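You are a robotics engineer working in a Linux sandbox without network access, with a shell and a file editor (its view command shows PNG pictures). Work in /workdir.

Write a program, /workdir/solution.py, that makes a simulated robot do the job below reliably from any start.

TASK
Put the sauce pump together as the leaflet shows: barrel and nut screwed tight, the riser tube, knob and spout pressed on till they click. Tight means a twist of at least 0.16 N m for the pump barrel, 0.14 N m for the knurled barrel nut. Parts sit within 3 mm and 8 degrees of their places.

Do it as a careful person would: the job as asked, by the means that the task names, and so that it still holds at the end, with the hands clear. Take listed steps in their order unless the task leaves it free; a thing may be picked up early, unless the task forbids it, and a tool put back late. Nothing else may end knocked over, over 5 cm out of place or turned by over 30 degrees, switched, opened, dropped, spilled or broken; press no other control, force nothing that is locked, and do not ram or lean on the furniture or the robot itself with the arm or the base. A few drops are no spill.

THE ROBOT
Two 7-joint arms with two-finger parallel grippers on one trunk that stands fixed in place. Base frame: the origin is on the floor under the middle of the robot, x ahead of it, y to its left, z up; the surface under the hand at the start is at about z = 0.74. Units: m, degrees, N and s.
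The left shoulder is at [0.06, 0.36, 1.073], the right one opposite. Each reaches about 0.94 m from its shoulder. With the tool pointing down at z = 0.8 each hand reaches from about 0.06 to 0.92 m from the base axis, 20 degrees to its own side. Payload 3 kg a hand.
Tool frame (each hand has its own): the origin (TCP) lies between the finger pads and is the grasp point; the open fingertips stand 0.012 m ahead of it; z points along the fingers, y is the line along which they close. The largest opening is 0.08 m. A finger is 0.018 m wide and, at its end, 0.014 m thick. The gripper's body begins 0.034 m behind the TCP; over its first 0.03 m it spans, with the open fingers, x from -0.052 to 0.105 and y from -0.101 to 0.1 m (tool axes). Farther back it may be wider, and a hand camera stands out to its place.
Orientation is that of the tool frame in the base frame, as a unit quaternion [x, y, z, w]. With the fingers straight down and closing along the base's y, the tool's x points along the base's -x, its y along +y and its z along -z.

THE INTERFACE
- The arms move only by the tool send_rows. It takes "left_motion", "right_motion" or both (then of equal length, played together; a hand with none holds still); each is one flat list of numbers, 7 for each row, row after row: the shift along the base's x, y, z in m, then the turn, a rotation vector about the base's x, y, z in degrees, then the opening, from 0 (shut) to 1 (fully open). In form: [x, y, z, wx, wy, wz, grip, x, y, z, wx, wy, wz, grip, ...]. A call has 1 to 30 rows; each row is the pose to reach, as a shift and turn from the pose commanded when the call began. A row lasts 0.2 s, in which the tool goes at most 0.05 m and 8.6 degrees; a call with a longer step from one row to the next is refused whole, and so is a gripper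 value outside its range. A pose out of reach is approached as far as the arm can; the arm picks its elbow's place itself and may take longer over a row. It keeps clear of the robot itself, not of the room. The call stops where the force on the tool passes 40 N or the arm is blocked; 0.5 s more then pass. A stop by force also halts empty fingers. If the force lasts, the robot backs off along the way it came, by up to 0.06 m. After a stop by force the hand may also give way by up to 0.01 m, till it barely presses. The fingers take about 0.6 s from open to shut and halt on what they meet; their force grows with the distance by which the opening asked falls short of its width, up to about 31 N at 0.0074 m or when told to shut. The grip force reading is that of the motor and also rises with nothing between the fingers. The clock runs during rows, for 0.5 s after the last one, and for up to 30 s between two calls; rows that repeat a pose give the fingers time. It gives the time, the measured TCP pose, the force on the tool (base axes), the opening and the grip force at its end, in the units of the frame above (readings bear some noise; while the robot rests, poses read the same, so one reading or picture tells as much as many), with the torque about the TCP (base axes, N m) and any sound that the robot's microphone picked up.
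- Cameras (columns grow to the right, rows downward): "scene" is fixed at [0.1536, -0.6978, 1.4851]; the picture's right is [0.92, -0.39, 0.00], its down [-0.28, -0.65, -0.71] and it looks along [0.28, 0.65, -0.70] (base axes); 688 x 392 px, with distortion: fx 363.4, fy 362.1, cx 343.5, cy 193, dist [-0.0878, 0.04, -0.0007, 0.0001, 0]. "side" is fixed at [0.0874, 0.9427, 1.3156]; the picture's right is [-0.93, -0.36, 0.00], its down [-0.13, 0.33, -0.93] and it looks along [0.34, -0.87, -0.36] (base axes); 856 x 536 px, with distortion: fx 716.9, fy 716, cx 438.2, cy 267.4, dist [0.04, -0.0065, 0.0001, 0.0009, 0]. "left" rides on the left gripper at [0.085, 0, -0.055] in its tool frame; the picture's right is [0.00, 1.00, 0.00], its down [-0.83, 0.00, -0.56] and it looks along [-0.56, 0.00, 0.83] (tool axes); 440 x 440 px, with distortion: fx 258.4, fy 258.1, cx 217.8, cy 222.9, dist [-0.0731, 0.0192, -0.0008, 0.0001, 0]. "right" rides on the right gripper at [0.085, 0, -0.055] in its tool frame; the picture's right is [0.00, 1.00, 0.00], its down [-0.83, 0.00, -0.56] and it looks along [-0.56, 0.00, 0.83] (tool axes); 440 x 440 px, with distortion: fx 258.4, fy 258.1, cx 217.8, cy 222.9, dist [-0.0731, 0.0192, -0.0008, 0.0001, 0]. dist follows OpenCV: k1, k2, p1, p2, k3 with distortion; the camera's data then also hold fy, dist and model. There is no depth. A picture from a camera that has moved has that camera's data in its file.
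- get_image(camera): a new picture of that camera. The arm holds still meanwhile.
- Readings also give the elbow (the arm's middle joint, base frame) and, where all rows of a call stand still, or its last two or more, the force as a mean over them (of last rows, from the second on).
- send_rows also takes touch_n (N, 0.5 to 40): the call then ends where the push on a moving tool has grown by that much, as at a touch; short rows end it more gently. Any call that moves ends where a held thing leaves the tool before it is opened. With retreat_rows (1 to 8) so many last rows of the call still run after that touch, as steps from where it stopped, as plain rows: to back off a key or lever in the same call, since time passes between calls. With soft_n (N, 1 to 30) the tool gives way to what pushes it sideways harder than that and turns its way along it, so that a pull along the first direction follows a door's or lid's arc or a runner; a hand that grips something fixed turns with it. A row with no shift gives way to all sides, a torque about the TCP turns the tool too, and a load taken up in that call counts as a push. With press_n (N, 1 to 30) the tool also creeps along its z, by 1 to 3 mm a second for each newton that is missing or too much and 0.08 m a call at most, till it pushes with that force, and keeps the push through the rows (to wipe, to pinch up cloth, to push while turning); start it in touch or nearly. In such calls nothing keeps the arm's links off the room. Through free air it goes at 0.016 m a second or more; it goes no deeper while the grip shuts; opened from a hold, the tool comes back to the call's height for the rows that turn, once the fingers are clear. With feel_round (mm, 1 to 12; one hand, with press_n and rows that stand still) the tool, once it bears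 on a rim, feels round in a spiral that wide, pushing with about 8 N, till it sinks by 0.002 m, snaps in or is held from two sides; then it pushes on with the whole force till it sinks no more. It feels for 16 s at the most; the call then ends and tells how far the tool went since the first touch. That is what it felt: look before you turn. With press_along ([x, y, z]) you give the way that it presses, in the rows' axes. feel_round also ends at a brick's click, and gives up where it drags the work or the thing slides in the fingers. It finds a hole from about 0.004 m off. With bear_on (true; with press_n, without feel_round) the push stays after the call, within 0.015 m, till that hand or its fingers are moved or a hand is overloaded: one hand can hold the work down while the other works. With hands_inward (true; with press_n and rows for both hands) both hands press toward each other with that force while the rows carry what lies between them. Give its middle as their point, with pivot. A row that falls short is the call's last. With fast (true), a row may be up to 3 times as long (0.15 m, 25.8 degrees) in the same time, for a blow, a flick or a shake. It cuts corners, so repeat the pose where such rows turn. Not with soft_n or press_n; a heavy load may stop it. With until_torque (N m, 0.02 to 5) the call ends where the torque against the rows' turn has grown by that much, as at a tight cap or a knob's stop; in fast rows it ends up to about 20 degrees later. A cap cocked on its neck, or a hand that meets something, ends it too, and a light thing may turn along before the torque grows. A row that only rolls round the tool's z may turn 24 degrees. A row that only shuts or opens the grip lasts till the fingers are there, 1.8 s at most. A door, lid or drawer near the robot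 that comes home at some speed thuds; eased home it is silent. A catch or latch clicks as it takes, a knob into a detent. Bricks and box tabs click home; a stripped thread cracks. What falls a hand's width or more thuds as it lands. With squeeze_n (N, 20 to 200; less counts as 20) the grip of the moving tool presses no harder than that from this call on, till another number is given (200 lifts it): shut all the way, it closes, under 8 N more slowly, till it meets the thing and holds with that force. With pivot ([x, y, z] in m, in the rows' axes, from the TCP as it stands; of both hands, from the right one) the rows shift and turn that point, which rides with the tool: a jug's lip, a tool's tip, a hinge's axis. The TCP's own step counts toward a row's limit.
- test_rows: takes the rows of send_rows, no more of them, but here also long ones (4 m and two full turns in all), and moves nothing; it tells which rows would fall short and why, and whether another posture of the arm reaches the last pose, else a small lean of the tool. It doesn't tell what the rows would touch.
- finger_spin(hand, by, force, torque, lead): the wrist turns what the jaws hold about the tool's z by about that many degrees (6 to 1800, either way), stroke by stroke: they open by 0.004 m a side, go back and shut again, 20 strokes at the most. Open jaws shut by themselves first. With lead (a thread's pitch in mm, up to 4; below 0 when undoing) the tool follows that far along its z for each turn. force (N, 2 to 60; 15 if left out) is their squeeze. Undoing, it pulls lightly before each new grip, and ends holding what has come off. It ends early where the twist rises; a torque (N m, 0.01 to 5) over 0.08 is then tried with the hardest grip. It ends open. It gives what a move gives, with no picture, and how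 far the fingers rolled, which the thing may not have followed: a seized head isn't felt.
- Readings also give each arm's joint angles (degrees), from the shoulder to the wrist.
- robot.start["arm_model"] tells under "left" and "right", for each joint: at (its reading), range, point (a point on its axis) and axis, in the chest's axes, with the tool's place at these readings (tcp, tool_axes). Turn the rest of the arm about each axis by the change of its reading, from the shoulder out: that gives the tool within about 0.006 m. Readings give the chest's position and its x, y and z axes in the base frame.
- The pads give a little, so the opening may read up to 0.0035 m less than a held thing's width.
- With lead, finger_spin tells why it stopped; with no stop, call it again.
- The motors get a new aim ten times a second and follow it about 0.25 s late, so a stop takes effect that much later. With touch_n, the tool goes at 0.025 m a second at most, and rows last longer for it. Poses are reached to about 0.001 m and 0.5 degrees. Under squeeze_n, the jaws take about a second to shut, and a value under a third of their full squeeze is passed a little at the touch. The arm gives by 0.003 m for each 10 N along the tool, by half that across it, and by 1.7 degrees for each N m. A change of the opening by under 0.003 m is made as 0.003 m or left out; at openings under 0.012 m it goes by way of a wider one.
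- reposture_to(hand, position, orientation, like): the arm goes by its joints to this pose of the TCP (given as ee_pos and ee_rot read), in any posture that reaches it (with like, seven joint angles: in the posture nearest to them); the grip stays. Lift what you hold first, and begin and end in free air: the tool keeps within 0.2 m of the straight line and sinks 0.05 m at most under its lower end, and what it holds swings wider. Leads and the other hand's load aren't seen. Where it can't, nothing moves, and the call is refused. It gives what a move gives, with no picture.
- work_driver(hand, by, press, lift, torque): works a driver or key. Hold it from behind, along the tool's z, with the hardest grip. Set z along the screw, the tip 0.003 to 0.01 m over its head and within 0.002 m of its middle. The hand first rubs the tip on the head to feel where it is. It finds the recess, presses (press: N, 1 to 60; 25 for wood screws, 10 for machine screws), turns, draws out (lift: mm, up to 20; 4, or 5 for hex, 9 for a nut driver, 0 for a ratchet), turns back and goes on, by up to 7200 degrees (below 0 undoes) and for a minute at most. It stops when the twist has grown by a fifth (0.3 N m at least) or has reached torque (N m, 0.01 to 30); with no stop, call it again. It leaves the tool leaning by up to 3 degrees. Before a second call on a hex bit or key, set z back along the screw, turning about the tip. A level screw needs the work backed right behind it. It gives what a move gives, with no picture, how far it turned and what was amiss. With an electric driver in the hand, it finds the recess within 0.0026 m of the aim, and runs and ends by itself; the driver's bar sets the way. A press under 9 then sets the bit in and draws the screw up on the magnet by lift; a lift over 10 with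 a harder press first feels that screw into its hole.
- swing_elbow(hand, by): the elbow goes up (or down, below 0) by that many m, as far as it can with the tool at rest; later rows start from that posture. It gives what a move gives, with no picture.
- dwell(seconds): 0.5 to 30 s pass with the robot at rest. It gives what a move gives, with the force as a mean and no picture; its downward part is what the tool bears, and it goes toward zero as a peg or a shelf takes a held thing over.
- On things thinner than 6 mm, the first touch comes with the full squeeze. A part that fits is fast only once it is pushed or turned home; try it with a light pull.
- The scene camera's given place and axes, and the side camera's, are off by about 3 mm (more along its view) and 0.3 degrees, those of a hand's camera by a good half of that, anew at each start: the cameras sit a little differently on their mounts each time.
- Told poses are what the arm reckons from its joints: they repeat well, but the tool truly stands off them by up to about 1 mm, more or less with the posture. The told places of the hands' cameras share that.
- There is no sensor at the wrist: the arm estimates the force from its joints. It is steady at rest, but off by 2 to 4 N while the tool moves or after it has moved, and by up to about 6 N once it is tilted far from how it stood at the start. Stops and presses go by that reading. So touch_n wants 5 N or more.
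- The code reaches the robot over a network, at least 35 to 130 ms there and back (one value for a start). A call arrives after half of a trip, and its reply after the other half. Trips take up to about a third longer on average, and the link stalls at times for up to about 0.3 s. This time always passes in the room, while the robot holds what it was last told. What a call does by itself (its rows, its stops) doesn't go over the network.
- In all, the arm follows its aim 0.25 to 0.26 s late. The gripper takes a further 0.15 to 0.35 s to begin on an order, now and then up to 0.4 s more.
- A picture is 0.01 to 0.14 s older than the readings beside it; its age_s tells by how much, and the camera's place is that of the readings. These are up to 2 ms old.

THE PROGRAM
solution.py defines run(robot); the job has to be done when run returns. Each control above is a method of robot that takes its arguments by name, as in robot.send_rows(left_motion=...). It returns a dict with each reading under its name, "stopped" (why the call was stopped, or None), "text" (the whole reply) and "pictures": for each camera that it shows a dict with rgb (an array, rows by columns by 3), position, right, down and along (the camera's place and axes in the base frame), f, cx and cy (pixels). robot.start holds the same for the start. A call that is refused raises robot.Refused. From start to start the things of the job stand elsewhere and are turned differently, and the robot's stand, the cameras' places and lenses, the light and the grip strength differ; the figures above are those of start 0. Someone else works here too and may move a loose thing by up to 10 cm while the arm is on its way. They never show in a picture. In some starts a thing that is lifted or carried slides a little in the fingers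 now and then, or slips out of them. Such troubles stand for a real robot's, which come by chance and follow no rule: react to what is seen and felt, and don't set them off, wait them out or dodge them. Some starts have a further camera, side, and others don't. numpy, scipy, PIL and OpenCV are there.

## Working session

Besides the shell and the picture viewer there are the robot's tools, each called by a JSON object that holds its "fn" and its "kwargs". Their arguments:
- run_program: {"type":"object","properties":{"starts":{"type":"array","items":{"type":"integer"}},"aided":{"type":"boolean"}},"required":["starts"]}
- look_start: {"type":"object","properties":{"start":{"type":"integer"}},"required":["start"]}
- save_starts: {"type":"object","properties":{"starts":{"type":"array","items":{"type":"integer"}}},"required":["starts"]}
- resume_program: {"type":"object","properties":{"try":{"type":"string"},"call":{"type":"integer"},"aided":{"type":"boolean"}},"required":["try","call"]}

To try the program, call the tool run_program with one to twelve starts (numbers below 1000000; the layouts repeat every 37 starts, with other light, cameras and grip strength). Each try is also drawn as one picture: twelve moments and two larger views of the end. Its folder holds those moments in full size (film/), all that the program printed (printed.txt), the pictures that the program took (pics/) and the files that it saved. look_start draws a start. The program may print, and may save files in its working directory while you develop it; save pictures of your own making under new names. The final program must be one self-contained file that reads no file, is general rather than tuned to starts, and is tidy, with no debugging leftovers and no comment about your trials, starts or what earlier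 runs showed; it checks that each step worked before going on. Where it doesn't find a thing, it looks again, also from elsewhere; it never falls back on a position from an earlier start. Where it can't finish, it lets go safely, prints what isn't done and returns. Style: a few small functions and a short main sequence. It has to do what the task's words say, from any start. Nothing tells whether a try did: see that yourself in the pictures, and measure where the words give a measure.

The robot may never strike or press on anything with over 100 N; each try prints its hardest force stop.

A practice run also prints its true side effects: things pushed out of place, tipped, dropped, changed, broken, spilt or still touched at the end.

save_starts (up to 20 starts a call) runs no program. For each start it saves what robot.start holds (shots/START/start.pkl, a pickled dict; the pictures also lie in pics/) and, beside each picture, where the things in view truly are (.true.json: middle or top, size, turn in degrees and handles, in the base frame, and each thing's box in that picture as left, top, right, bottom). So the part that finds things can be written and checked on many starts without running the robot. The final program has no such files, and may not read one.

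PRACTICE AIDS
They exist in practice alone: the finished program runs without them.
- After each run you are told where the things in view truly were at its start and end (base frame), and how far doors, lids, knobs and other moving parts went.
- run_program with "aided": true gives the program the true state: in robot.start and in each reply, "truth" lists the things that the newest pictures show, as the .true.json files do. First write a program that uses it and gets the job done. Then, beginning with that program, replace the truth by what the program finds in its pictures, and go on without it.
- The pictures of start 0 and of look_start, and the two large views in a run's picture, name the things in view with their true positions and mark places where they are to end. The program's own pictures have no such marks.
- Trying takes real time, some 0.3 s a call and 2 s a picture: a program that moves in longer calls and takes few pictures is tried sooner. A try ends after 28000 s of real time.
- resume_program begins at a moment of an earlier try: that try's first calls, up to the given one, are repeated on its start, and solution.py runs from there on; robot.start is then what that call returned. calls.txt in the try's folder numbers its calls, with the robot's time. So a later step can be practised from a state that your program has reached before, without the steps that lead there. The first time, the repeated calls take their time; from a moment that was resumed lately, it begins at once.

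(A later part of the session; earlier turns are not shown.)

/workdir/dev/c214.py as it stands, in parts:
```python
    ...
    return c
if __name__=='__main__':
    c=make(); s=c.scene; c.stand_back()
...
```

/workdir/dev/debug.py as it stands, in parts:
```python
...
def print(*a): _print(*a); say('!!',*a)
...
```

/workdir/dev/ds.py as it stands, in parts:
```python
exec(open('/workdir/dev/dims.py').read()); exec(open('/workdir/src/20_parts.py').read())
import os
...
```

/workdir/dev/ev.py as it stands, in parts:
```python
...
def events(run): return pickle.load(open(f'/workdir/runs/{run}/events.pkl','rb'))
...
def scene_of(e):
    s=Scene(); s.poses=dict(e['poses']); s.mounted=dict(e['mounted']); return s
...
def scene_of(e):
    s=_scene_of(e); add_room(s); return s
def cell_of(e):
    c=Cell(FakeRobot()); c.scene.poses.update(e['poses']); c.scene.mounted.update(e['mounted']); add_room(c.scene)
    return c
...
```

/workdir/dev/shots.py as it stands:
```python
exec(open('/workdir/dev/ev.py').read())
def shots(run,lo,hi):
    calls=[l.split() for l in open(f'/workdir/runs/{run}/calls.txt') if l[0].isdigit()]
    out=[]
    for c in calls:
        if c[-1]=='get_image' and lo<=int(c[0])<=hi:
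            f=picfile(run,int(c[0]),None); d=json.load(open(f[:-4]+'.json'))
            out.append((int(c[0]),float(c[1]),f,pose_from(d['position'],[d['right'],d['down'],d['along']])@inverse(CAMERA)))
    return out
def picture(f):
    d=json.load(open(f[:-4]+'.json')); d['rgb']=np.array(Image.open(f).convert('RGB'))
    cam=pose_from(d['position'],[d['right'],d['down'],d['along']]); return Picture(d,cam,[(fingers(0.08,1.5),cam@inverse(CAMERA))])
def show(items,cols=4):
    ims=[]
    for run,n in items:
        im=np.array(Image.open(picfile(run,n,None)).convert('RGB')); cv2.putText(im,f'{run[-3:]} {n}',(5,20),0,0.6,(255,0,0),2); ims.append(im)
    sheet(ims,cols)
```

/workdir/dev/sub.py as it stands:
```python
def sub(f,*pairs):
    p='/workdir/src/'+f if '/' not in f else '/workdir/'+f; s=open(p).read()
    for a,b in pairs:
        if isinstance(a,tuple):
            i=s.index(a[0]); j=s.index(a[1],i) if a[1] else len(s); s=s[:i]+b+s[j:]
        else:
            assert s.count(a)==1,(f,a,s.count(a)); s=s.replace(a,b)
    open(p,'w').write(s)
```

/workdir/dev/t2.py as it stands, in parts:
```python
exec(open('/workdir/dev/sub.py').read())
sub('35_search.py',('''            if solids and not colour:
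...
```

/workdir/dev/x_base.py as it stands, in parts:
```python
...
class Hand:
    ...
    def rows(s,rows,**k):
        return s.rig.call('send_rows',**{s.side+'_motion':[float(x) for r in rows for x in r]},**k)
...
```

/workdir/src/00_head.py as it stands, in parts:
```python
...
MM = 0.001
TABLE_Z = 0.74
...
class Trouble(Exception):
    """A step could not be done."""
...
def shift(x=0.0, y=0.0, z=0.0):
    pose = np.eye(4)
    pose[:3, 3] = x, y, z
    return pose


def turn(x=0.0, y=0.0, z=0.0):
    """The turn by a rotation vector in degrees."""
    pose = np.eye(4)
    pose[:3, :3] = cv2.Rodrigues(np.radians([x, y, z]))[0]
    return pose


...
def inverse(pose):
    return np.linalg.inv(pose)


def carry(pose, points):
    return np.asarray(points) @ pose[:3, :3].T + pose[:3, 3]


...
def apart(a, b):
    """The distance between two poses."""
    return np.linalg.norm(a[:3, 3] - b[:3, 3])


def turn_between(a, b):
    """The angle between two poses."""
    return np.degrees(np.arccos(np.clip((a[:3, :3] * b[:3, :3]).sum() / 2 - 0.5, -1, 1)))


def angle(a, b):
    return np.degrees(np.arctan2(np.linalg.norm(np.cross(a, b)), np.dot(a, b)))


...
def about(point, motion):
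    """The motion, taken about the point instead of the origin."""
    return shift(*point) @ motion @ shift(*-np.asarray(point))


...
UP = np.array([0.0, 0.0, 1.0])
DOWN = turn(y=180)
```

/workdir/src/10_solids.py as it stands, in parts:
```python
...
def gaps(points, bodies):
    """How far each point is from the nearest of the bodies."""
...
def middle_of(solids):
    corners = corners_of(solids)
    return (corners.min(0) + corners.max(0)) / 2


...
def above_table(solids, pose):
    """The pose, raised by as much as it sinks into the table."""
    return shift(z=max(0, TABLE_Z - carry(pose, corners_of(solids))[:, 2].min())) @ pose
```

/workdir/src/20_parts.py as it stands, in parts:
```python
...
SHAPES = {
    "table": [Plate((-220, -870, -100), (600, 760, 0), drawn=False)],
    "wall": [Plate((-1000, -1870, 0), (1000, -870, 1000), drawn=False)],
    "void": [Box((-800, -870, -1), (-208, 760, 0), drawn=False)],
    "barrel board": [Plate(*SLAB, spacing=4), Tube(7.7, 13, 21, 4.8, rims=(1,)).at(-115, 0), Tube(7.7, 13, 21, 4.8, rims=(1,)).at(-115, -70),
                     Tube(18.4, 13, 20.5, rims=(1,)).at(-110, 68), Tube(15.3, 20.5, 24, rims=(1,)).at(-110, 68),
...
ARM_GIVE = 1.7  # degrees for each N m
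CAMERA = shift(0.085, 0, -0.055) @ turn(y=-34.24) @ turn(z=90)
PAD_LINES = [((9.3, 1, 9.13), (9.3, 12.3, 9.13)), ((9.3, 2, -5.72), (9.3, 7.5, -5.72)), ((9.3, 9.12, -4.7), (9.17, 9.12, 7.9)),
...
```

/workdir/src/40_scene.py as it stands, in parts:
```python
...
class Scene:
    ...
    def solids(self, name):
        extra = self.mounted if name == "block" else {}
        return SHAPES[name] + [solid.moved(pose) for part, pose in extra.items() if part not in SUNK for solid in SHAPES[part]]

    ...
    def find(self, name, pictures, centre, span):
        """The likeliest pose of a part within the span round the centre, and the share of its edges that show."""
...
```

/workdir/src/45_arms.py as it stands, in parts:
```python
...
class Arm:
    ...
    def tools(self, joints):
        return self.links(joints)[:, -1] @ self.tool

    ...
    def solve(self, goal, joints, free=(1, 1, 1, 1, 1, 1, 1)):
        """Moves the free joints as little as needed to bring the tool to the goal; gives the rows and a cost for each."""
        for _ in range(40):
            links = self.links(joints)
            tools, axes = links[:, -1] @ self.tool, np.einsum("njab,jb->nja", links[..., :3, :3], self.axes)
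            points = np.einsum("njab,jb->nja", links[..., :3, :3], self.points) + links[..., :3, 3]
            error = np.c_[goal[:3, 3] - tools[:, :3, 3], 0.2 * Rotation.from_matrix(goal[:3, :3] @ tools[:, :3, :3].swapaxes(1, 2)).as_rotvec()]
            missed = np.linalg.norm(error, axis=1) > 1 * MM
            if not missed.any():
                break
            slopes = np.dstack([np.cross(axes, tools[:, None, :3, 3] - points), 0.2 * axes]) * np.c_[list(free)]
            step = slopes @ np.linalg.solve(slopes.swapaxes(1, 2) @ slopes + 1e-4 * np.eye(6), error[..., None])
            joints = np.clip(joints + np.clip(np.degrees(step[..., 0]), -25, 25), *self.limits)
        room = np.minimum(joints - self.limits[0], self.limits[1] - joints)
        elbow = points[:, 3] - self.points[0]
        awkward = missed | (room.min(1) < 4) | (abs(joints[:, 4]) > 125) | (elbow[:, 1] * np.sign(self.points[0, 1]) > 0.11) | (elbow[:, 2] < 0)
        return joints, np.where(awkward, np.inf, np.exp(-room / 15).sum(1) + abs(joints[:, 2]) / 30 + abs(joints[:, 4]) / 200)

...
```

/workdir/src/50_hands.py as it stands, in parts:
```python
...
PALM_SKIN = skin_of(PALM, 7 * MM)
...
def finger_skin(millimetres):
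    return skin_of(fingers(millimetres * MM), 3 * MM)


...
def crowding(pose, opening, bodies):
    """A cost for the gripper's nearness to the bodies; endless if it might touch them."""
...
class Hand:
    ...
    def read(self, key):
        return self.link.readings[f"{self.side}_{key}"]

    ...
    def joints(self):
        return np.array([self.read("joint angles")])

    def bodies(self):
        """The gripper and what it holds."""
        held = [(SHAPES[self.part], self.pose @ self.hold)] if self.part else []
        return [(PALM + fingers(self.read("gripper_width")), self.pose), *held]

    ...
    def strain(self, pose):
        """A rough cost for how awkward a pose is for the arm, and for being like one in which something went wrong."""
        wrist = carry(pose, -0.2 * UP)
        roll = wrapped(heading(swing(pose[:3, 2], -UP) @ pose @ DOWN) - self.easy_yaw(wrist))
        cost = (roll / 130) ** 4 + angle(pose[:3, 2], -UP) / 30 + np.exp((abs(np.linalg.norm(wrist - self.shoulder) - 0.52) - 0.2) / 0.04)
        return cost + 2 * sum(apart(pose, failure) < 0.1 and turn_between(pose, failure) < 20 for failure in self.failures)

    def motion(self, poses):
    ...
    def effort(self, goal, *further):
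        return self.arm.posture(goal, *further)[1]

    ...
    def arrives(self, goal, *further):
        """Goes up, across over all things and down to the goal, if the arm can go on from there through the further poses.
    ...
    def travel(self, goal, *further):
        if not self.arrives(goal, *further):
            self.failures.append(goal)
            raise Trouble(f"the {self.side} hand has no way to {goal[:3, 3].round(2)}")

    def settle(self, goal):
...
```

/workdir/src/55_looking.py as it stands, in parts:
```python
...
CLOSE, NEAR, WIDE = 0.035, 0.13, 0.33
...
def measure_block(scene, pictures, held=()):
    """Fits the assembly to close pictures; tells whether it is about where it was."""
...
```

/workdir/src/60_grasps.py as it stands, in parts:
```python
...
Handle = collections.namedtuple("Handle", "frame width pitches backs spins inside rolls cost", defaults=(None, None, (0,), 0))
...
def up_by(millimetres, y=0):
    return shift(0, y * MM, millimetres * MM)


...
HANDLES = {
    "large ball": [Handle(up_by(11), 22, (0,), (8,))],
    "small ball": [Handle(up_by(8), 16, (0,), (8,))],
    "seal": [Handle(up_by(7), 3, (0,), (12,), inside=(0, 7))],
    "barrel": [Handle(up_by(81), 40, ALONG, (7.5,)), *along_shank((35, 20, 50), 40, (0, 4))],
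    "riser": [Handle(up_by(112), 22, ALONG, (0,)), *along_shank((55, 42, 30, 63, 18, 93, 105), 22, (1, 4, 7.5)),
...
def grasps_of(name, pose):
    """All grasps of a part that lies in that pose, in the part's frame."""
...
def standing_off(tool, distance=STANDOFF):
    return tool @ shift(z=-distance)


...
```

```bash
cd /workdir; awk '/== green collar/,/== spout/' runs/052_start230/log.txt | cut -c1-250 | head -32; echo; awk '/== seal/,/== barrel/' runs/052_start230/log.txt | cut -c1-200 | head -12; echo; awk '/== green collar/,/== knob/' runs/052_start226/log.txt | grep -v "refine missing" | cut -c1-200 | head -40
```

```text
[462 1050s 1321r] == green collar
[466 1061s 1334r]  find green collar 0.04 share 0.58 err [-0.3  0.5 -0.2] tilt 36.3/35
[466 1061s 1339r]  pick green collar left [ 0.332 -0.241  0.764] lean [  0. -36.] yaw -180 final cost 1.33 crowd 1.81
[470 1078s 1350r]   refine pick green collar 3 share 0.59 err [-0.2  0.3 -0.1] tilt 36.6/35
[470 1078s 1350r]   refine pick green collar 1 share 0.62 err [-0.2  0.1 -0.3] tilt 37.1/35
[473 1083s 1354r]   creep left -0.24 z 763.6 calls 1 F [0.6, -1.0, 1.9]
[474 1085s 1355r]   jaws 0.0 -> 28.7 Mz -0.07 -0.06
[476 1087s 1358r]   hold green collar share 0.55 moved(tool) [-0.53 -0.02  0.54] turned 0.25 err [-1.   0.5 -0.5] tilt 36.5/35
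[478 1093s 1365r]   hold green collar share 0.54 moved(tool) [-0.14 -0.02  0.62] turned 0.16 err [ 0.5 -0.4 -1.5] tilt 0.2/1
[478 1093s 1367r]   fit measure_block share 0.6 moved [ 0.16 -0.2  -0.57] turned 0.02 err [ 0.3  0.2 -0.3] tilt 0.0/0 yaw -0.2
[481 1102s 1382r]   creep left -0.05 z 910.6 calls 1 F [0.2, -0.2, 2.9]
[481 1102s 1382r]   lowered True left [0.492 0.009 0.911] lean [-0. -0.] yaw -73 [46, 15, -7, 125, 4, 40, -36]
[482 1103s 1384r]   jaws 35.4 -> 35.7 Mz -0.28 -0.27
[485 1106s 1389r]   fit measure_block share 0.6 moved [ 0.12 -0.33 -0.18] turned 0.1 err [ 0.5 -0.2 -0.5] tilt 0.0/0 yaw -0.1
[485 1106s 1389r]   sits green collar share 0.64 off [-0.14 -0.17 -0.27] err [-0.5  0.7 -0.8] tilt 0.0/0
[485 1106s 1389r]  done green collar err [-0.4  0.9 -0.5] tilt 0.0/0
[485 1106s 1389r] == knob
[491 1122s 1406r]  find knob 0.04 share 0.61 err [0.1 0.1 0. ] tilt 33.8/34
[491 1122s 1409r]  pick knob right [ 0.337 -0.151  0.767] lean [ -4. -19.] yaw -166 final cost 2.17 crowd 1.56
[495 1134s 1417r]   refine pick knob 3 share 0.59 err [ 0.2 -0.3  0.2] tilt 34.2/34
[495 1134s 1417r]   refine pick knob 1 share 0.66 err [ 0.2 -0.6 -0.3] tilt 34.3/34
[498 1139s 1420r]   creep left 0.09 z 767.9 calls 1 F [0.4, 0.2, -0.6]
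[499 1141s 1422r]   jaws 0.0 -> 37.1 Mz -0.1 -0.08
[501 1142s 1425r]   hold knob share 0.48 moved(tool) [-0.56  0.04  0.62] turned 0.56 err [-0.4  0.1 -0.9] tilt 34.3/34
[503 1149s 1436r]   hold knob share 0.55 moved(tool) [-0.52  0.08  0.34] turned 0.28 err [ 1.2  1.7 -0.5] tilt 0.5/0
[503 1149s 1438r]   fit measure_block share 0.52 moved [-0.44  0.28  0.19] turned 0.07 err [ 0.1  0.1 -0.3] tilt 0.0/0 yaw -0.1
[507 1157s 1448r]   creep left 6.83 z 943.6 calls 2 F [-0.1, 0.0, -1.2]
[507 1157s 1448r]   lowered True right [0.489 0.005 0.942] lean [ 10. -12.] yaw 40 [36, 8, 5, 135, -2, 22, 2]
[515 1164s 1464r]    reply: ['heard: snap']
[516 1165s 1467r]   press True z 942.1
[517 1167s 1468r]   jaws 43.5 -> 43.0 Mz -0.08 -0.11
[520 1171s 1473r]   fit measure_block share 0.61 moved [ 0.5  -0.37 -0.2 ] turned 0.02 err [ 0.6 -0.2 -0.5] tilt 0.0/0 yaw -0.1

[67 158s 223r] == seal
[73 169s 236r]  find seal 0.04 share 0.81 err [ 0.2 -0.1 -0.5] tilt 0.0/0
[73 169s 237r]  pick seal left [0.395 0.283 0.78 ] lean [-0.  0.] yaw -89 final cost 0.0 crowd 5.96
[75 178s 244r]   refine pick seal 3 share 0.78 err [ 0.  -0.  -0.4] tilt 0.0/0
[75 178s 244r]   refine pick seal 1 share 0.78 err [-0.2 -0.2 -0.7] tilt 0.0/0
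[78 183s 247r]   creep left -0.01 z 779.8 calls 1 F [-0.4, -0.8, 2.7]
[79 185s 249r]   creep left 1.39 z 776.2 calls 1 F [-1.1, 0.0, 5.0]
[80 186s 251r]    reply: ['stopped in row 1 (left hand): the force on the tool passed its limit at 40 N (the readings are from after the stop); the commanded pose is now the measured one']
[80 186s 251r]   jaws 7.0 -> 0.7 Mz -0.15 -0.19
[81 188s 252r] !! Trying again: the seal left the left hand.
[90 205s 269r]   refine missing barrel 3 share 0.57 err [ 0.9  0.1 -1.7] tilt 0.0/0
[90 205s 270r]   refine missing spring 4 share 0.45 err [ 0.5  0.2 -0.2] tilt 0.0/0

[459 1031s 1303r] == green collar
[463 1042s 1315r]  find green collar 0.04 share 0.76 err [ 0.2 -0.1 -0.9] tilt 0.0/0
[463 1042s 1319r]  pick green collar right [ 0.658 -0.302  0.771] lean [0. 0.] yaw 54 final cost 1.33 crowd 3.35
[465 1055s 1328r]   refine pick green collar 3 share 0.76 err [ 0.2 -0.1 -0.9] tilt 0.0/0
[465 1055s 1328r]   refine pick green collar 1 share 0.7 err [ 0.3  0.1 -1.1] tilt 0.0/0
[468 1060s 1331r]   creep left 0.2 z 770.8 calls 1 F [2.9, 1.4, -1.7]
[469 1061s 1332r]   jaws 0.0 -> 28.9 Mz -0.05 -0.09
[471 1063s 1335r]   hold green collar share 0.51 moved(tool) [-1.29 -0.02  0.34] turned 0.48 err [ 0.1  1.  -0.8] tilt 0.6/0
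[472 1067s 1340r]    reply: ['heard: thud', 'stopped in row 10 (right hand): the held thing left the tool; the commanded pose is now the measured one']
[473 1068s 1341r] !! Trying again: the green collar left the right hand.
[482 1085s 1362r]  find green collar 0.33 share 0.54 err [-0.4 -0.2 -1.8] tilt 89.6/90
[488 1100s 1378r]  find green collar 0.04 share 0.51 err [ 0.8  2.8 -0.8] tilt 77.1/90
[488 1100s 1387r] !! Trying again: there is no way to grasp the green collar.
[494 1126s 1413r]  find green collar 0.04 share 0.64 err [ 0.2  0.2 -1.2] tilt 88.6/90
[494 1126s 1419r]  pick green collar right [ 0.588 -0.156  0.766] lean [ 14. -20.] yaw 75 PASS cost 8.78 crowd 3.73
[496 1140s 1427r]    reposture off right [ 49.   0. -27. 141.  21.  16. -72.] [34.7, 0.2, -13.0, 140.6, 21.0, 16.5, -71.9]
[498 1142s 1429r]   refine pick green collar 3 share 0.58 err [ 0.4 -0.1 -0.6] tilt 88.8/90
[498 1142s 1429r]   refine pick green collar 1 share 0.48 err [ 0.7  0.  -0.7] tilt 89.0/90
[501 1147s 1432r]   creep left -0.43 z 766.6 calls 1 F [2.1, 2.5, -0.2]
[502 1148s 1433r]   jaws 0.0 -> 28.5 Mz 0.02 0.01
[504 1150s 1436r]   hold green collar share 0.56 moved(tool) [-0.02  0.13  0.58] turned 0.67 err [-0.  -0.2 -0.2] tilt 89.2/90
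[505 1155s 1442r]  meeting right [5.800e-01 1.000e-03 1.036e+00] lean [55. -4.] yaw 93 left [0.58  0.018 1.034] lean [-54.  -4.] yaw -3 0.0
[506 1155s 1443r]   hold green collar share 0.56 moved(tool) [-0.44 -0.07  0.37] turned 0.46 err [-0.3  0.6 -0.1] tilt 54.7/55
[509 1159s 1448r]   fit hand_over green collar share 0.59 moved [ 0.1  -1.08 -0.28] err [ 0.8 -0.5 -0.4] tilt 54.6/55
[512 1164s 1452r]   creep left 0.53 z 1033.7 calls 1 F [0.3, -1.2, -2.0]
[513 1166s 1453r]   jaws 0.0 -> 29.0 Mz 0.15 0.14
[514 1167s 1454r]   jaws 45.4 -> 45.5 Mz -0.18 -0.2
[517 1171s 1459r]   hold green collar share 0.52 moved(tool) [-0.61 -0.03  0.41] turned 0.58 err [ 1.3 -0.7 -0.9] tilt 54.1/55
[519 1175s 1465r]   hold green collar share 0.53 moved(tool) [-0.28 -0.02  0.17] turned 0.55 err [ 0.8 -1.  -1.6] tilt 0.4/1
[519 1175s 1467r]   fit measure_block share 0.49 moved [-0.03 -0.54 -0.15] turned 0.09 err [ 0.7  0.3 -0.8] tilt 0.0/0 yaw -0.1
[522 1184s 1478r]   creep left 0.41 z 910.6 calls 1 F [0.8, -1.4, -0.2]
[522 1184s 1478r]   lowered True left [ 0.63  -0.034  0.91 ] lean [-0. -0.] yaw -52 [28, 36, 8, 92, -6, 53, -14]
[523 1186s 1479r]   jaws 35.4 -> 35.0 Mz -0.12 -0.11
[526 1189s 1484r]   fit measure_block share 0.48 moved [-0.02  0.18  0.14] turned 0.14 err [ 0.6  0.5 -0.7] tilt 0.0/0 yaw -0.2
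[526 1189s 1484r]   sits green collar share 0.63 off [-1.14 -0.44  0.03] err [ 0.4  0.4 -0.6] tilt 0.0/0
[526 1189s 1484r]  done green collar err [ 1.5  0.8 -0.7] tilt 0.0/0
[526 1189s 1484r] == knob
```

```bash
cd /workdir; sed -n 429,434p runs/051_start230/calls.txt | tr '\n' '|'; cat > solution.py <<'E'
def run(robot):
    print(robot.start["text"][:900])
E
cat > dev/c226.py <<'E'
exec(open('/workdir/dev/shots.py').read())
def make():
    e=[e for e in events('052_start226') if e['kind']=='find' and e['name']=='green collar' and e['span']<0.1][0]
    c=cell_of(e); s=c.scene
    sh=shots('051_start226',470,500); ps=[picture(f) for n,t,f,T in sh]
    print([(n,T[:3,3].round(2).tolist()) for n,t,f,T in sh][4:])
    del s.poses['green collar']; print(measure_block(s,ps[:6]))
    pose,share=s.find('green collar',ps[4:6],np.array([0.654,-0.138,0.75]),CLOSE); s.poses['green collar']=pose
    print(share,(inverse(s.poses['block'])@pose)[:3,3]*1000,angle(pose[:3,2],UP),carry(pose,middle_of(SHAPES['green collar'])))
    return c
if __name__=='__main__':
    c=make(); sc=c.scene; name='green collar'; bodies=sc.bodies(name); found=above_table(SHAPES[name],sc.poses[name]); rows=[]
    for P in (found,found@about(middle_of(SHAPES[name]),DOWN)):
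      for g in grasps_of(name,P):
        tool=P@g.pose
        if tool[2,2]<-0.3:
            tips=gaps(carry(tool,finger_skin(round(g.ready/MM))),bodies).min(); palm=gaps(carry(tool,PALM_SKIN),bodies).min()
            rows.append((min(tips-1*MM,palm-2.5*MM)*1000,tips*1000,palm*1000,angle(tool[:3,2],-UP),g.ready*1000,g.cost,tool,g))
    rows.sort(key=lambda r:-r[0])
    for r in rows[:10]:
        tool,g=r[6:]; print(np.round(r[:6],1),{k:round(float(gaps(carry(tool,finger_skin(round(g.ready/MM))),[(sc.solids(k),p)]).min())*1000,1) for k,p in sc.poses.items() if k in('table','block')},[round(h.effort(standing_off(tool),tool,shift(z=0.1)@tool),1) for h in c.hands],round(crowding(standing_off(tool),g.ready,bodies),1))
E
python3 dev/c226.py
```

```text
429 978.4 s send_rows|430 980.6 s reposture_to|431 983.7 s reposture_to|432 984.6 s send_rows|433 986.0 s send_rows|434 989.1 s reposture_to|[(482, [0.66, -0.14, 0.91]), (486, [0.62, -0.15, 0.91]), (490, [0.66, -0.14, 0.91]), (492, [0.62, -0.15, 0.91]), (496, [0.66, -0.14, 0.91]), (498, [0.62, -0.15, 0.91])]
True
0.5262444144714952 [  -3.58006895 -104.23511917    3.17463175] 16.016508854237518 [ 0.65572812 -0.13668828  0.7474278 ]
[-3.2 -1.5 -0.7 28.6 45.4  2.8] {'table': -0.7, 'block': 6.2} [np.float64(inf), np.float64(0.7)] inf
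[-3.2  0.1 -0.7 28.6 36.4  4.3] {'table': 0.1, 'block': 5.9} [np.float64(inf), np.float64(0.7)] inf
[-3.3 -1.5 -0.8 28.6 45.4  2.8] {'table': -0.7, 'block': 6.2} [np.float64(inf), np.float64(1.1)] inf
[-3.3  0.1 -0.8 28.6 36.4  4.3] {'table': 0.1, 'block': 5.9} [np.float64(inf), np.float64(1.1)] inf
[-3.6  3.2 -1.1 16.  45.4  1.3] {'table': 3.2, 'block': 8.0} [np.float64(inf), np.float64(1.0)] inf
[-3.6  3.8 -1.1 16.  36.4  2.8] {'table': 3.8, 'block': 8.0} [np.float64(inf), np.float64(1.0)] inf
[-3.6  3.2 -1.1 16.  45.4 10.6] {'table': 3.2, 'block': 8.0} [np.float64(inf), np.float64(1.0)] inf
[-3.6  3.8 -1.1 16.  36.4 12.1] {'table': 3.8, 'block': 8.0} [np.float64(inf), np.float64(1.0)] inf
[-3.6 -2.3 -1.1 29.9 36.4  3.7] {'table': -0.2, 'block': 3.7} [np.float64(inf), np.float64(0.5)] inf
[-3.6 -2.5 -1.1 29.9 45.4  1.5] {'table': -2.5, 'block': 1.8} [np.float64(inf), np.float64(0.8)] 2.2
```

{"fn": "resume_program", "kwargs": {"try": "051_start230", "call": 432, "aided": true}}

```text
start 230: the program ran to its end; ended at 985 s after 0 calls; force stops 0; side effects: none; picture: runs/053_start230/film.png
truly, at the start (base frame, m): valve block middle [0.501, -0.017, 0.764], turned -84.0 degrees; large valve ball middle [0.39, 0.215, 0.771], turned -90.0 degrees; small valve ball middle [0.39, 0.145, 0.767], turned -90.0 degrees; barrel seal middle [0.395, 0.283, 0.764], turned -90.0 degrees; pump lid middle [0.605, -0.225, 0.772], turned -90.0 degrees; return spring middle [0.432, 0.175, 0.78], turned 91.0 degrees; plunger middle [0.326, 0.347, 0.794], turned 1.0 degrees; portion collar middle [0.499, -0.246, 0.759], turned -160.0 degrees; portion collar middle [0.34, -0.241, 0.753], turned 145.0 degrees; pump barrel middle [0.605, 0.275,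 0.798], turned -90.0 degrees; riser tube middle [0.691, 0.18, 0.755], turned 10.0 degrees; knurled barrel nut middle [0.466, -0.159, 0.762], turned 39.0 degrees; plunger knob middle [0.339, -0.152, 0.76], turned 171.0 degrees; sauce spout middle [0.483, -0.39, 0.749], turned 30.0 degrees; sauce pump leaflet middle [0.811, 0.016, 0.873], turned -88.0 degrees; barrel board middle [0.505, 0.215, 0.757], turned -90.0 degrees
truly, at the end (base frame, m): valve block middle [0.499, -0.016, 0.764], turned -84.0 degrees; large valve ball middle [0.497, 0.007, 0.757], turned -130.0 degrees; small valve ball middle [0.504, -0.058, 0.76], turned -41.0 degrees; barrel seal middle [0.496, 0.007, 0.773], turned -77.0 degrees; pump lid middle [0.5, -0.021, 0.857], turned -84.0 degrees; return spring middle [0.496, 0.008, 0.797], turned 25.0 degrees; plunger middle [0.497, 0.008, 0.879], turned -46.0 degrees; portion collar middle [0.496, 0.008, 0.878], turned -153.0 degrees; portion collar middle [0.34, -0.241, 0.753], turned 145.0 degrees; pump barrel middle [0.497, 0.008, 0.821], turned -103.0 degrees; riser tube middle [0.503, -0.058, 0.839], turned -100.0 degrees; knurled barrel nut middle [0.497, 0.008, 0.863], turned 59.0 degrees; plunger knob middle [0.339, -0.152, 0.76], turned 171.0 degrees; sauce spout middle [0.483, -0.39, 0.749], turned 30.0 degrees; lid board middle [0.505, -0.225, 0.752], turned -90.0 degrees
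clock: 984.6
left_ee_pos: [0.3093, -0.2406, 0.9187]
left_ee_rot: [0.951, -0.003, 0.308, 0.002]
left_contact_force: [-0.5, 0.4, 2.0]
left_wrist_torque: [-0.06, -0.16, -0.34]
left_gripper_width: 0.0451
left_gripper_force: 0.1
left_joint angles: [68.4, 26.0, 5.6, 109.5, -54.2, 47.1, -68.0]
left_elbow: [0.1309, 0.159, 1.321]
left hand out of reach, approached as far as the arm can: row 2 (row 2: the arm would meet the other arm; short by 0.034 m and 0.0 degrees)
right_ee_pos: [0.36, -0.4004, 1.3501]
right_ee_rot: [-0.38, 0.925, 0.001, 0.0]
right_contact_force: [0.6, -0.6, -0.9]
right_wrist_torque: [0.08, 0.13, -0.14]
right_gripper_width: 0.0794
right_gripper_force: 0.1
right_joint angles: [-8.0, -38.4, 0.2, 112.4, 0.2, 106.0, -52.5]
right_elbow: [-0.07, -0.3409, 1.3721]
left joints allow a turn about the tool's z of: [140.0, -210.0]
chest position: [0.0, -0.0001, 1.0731]
chest axes: [[1.0, 0
```

```bash
cd /workdir; python3 - <<'E'
exec(open('dev/sub.py').read())
sub('src/45_arms.py',('''        awkward = missed | (room.min(1) < 4) | (abs(joints[:, 4]) > 125) | (elbow[:, 1] * np.sign(self.points[0, 1]) > 0.11) | (elbow[:, 2] < 0)
''','''        at_other_shoulder = np.linalg.norm(tools[:, :3] @ WRIST - self.points[0] * (1, -1, 1), axis=1) < 0.21
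        elbow_astray = (elbow[:, 1] * np.sign(self.points[0, 1]) > 0.11) | (elbow[:, 2] < 0)
        awkward = missed | (room.min(1) < 4) | (abs(joints[:, 4]) > 125) | elbow_astray | at_other_shoulder
'''))
sub('src/20_parts.py',('''CAMERA = shift(''','''WRIST = np.array([0, 0, -0.2, 1])
CAMERA = shift('''))
sub('src/50_hands.py',('''        wrist = carry(pose, -0.2 * UP)
''','''        wrist = pose[:3] @ WRIST
'''),
('''        return cost + 2 * sum(apart(pose, failure) < 0.1 and turn_between(pose, failure) < 20 for failure in self.failures)
''','''        alike = [failure for failure in self.failures if apart(pose, failure) < 0.1 and angle(pose[:3, 2], failure[:3, 2]) < 12]
        return cost + sum(1 + 2 * (turn_between(pose, failure) < 20) for failure in alike)
'''),
('''        if not self.arrives(goal, *further):
            self.failures.append(goal)
            raise Trouble(f"the {self.side} hand has no way to {goal[:3, 3].round(2)}")
''','''        """Goes to the goal, which counts among the failures till it is reached."""
        self.failures.append(goal)
        if not self.arrives(goal, *further):
            raise Trouble(f"the {self.side} hand has no way to {goal[:3, 3].round(2)}")
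        self.failures.pop()
'''))
E
cat > dev/fringe.py <<'E'
exec(open('/workdir/dev/ev.py').read())
import multiprocessing as mp
e=[e for e in events('052_start226') if e['kind']=='find' and e['name']=='green collar' and e['span']<0.1][0]
sc=scene_of(e); name='green collar'; bodies=sc.bodies(name)
base=HANDLES[name][0]
def side(x): return [Handle(up_by(z),29.4,p,b,cost=2) for z,p,b in x]
VAR={'now':[base],'22':[base._replace(pitches=base.pitches+(22,-22))],
 'raised':[base,Handle(up_by(9.5),29.4,(15,-15,22,-22,28,-28,35,-35),(10.5,12.5),cost=2)]}
def ok(P,handles):
    HANDLES[name]=handles
    for Q in (P,P@about(middle_of(SHAPES[name]),DOWN)):
        for g in grasps_of(name,Q):
            T=Q@g.pose
            if T[2,2]<-0.64 and crowding(T,g.ready,bodies)<np.inf and crowding(standing_off(T),g.ready,bodies)<np.inf: return 1
    return 0
def job(a):
    kind,where,d,yaw=a
    x,y={'end':(-3,-99.2-d),'side':(-50-d,-30)}[where]
    rest={'flat':shift(z=(5.5*MM if d<0 else 0)),'edge':shift(z=(14.9+5.5*(d<0))*MM)@turn(z=yaw)@turn(x=90)@shift(z=-6*MM)}[kind]
    P=sc.poses['block']@shift(x*MM,y*MM)@rest; P[2,3]+=TABLE_Z-sc.poses['block'][2,3]
    return a,[ok(P,h) for h in VAR.values()]
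jobs=[('flat',w,d,0) for w in ('end','side') for d in (-8,-1,15.5,18,22)]+[('edge',w,d,yaw) for w in ('end','side') for d,yaw in ((7,0 if w=='end' else 90),(12,45),(12,90 if w=='end' else 0),(18,45),(18,0),(18,90))]
with mp.Pool(2) as P:
    for r in P.imap(job,jobs): print(r)
E
time python3 dev/fringe.py
```

```text
(('flat', 'end', -8, 0), [0, 0, 0])
(('flat', 'end', -1, 0), [0, 0, 0])
(('flat', 'end', 15.5, 0), [0, 0, 0])
(('flat', 'end', 18, 0), [0, 0, 0])
(('flat', 'end', 22, 0), [0, 0, 0])
(('flat', 'side', -8, 0), [0, 0, 0])
(('flat', 'side', -1, 0), [0, 0, 1])
(('flat', 'side', 15.5, 0), [1, 1, 1])
(('flat', 'side', 18, 0), [1, 1, 1])
(('flat', 'side', 22, 0), [1, 1, 1])
(('edge', 'end', 7, 0), [0, 0, 0])
(('edge', 'end', 12, 45), [0, 0, 0])
(('edge', 'end', 12, 90), [0, 0, 0])
(('edge', 'end', 18, 45), [0, 0, 0])
(('edge', 'end', 18, 0), [0, 0, 0])
(('edge', 'end', 18, 90), [0, 0, 0])
(('edge', 'side', 7, 90), [0, 0, 0])
(('edge', 'side', 12, 45), [0, 0, 0])
(('edge', 'side', 12, 0), [0, 0, 0])
(('edge', 'side', 18, 45), [0, 0, 0])
(('edge', 'side', 18, 0), [0, 0, 0])
(('edge', 'side', 18, 90), [1, 1, 1])
real	3m8.191s
user	6m10.495s
sys	0m0.203s
```

```bash
cd /workdir; ls; cat dev/mk.sh; wc -l src/*; diff -r src src_bak7
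```

```text
dev
old
pics
runs
shots
solution.py
src
src_bak1
src_bak2
src_bak3
src_bak4
src_bak5
src_bak6
src_bak7
start0
v.png
#!/bin/bash
# mk.sh final | mk.sh [python lines appended after the debug layer]
cd /workdir
if [ "$1" = final ]; then cat src/*.py > solution.py; else (cat src/*.py dev/debug.py; for l in "$@"; do echo "$l"; done) > solution.py; fi
python3 -c "exec(compile(open('solution.py').read(),'s','exec'))" && wc -l solution.py
  119 src/00_head.py
  240 src/10_solids.py
   95 src/20_parts.py
  153 src/30_vision.py
  156 src/35_search.py
  113 src/40_scene.py
   72 src/45_arms.py
  245 src/50_hands.py
  166 src/55_looking.py
  174 src/60_grasps.py
  229 src/70_steps.py
   66 src/90_main.py
 1828 total
diff -r src/20_parts.py src_bak7/20_parts.py
81d80
< WRIST = np.array([0, 0, -0.2, 1])
diff -r src/45_arms.py src_bak7/45_arms.py
45,47c45
<         at_other_shoulder = np.linalg.norm(tools[:, :3] @ WRIST - self.points[0] * (1, -1, 1), axis=1) < 0.21
<         elbow_astray = (elbow[:, 1] * np.sign(self.points[0, 1]) > 0.11) | (elbow[:, 2] < 0)
<         awkward = missed | (room.min(1) < 4) | (abs(joints[:, 4]) > 125) | elbow_astray | at_other_shoulder
---
>         awkward = missed | (room.min(1) < 4) | (abs(joints[:, 4]) > 125) | (elbow[:, 1] * np.sign(self.points[0, 1]) > 0.11) | (elbow[:, 2] < 0)
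diff -r src/50_hands.py src_bak7/50_hands.py
84c84
<         wrist = pose[:3] @ WRIST
---
>         wrist = carry(pose, -0.2 * UP)
87,88c87
<         alike = [failure for failure in self.failures if apart(pose, failure) < 0.1 and angle(pose[:3, 2], failure[:3, 2]) < 12]
<         return cost + sum(1 + 2 * (turn_between(pose, failure) < 20) for failure in alike)
---
>         return cost + 2 * sum(apart(pose, failure) < 0.1 and turn_between(pose, failure) < 20 for failure in self.failures)
173,174d171
<         """Goes to the goal, which counts among the failures till it is reached."""
<         self.failures.append(goal)
175a173
>             self.failures.append(goal)
177d174
<         self.failures.pop()
```

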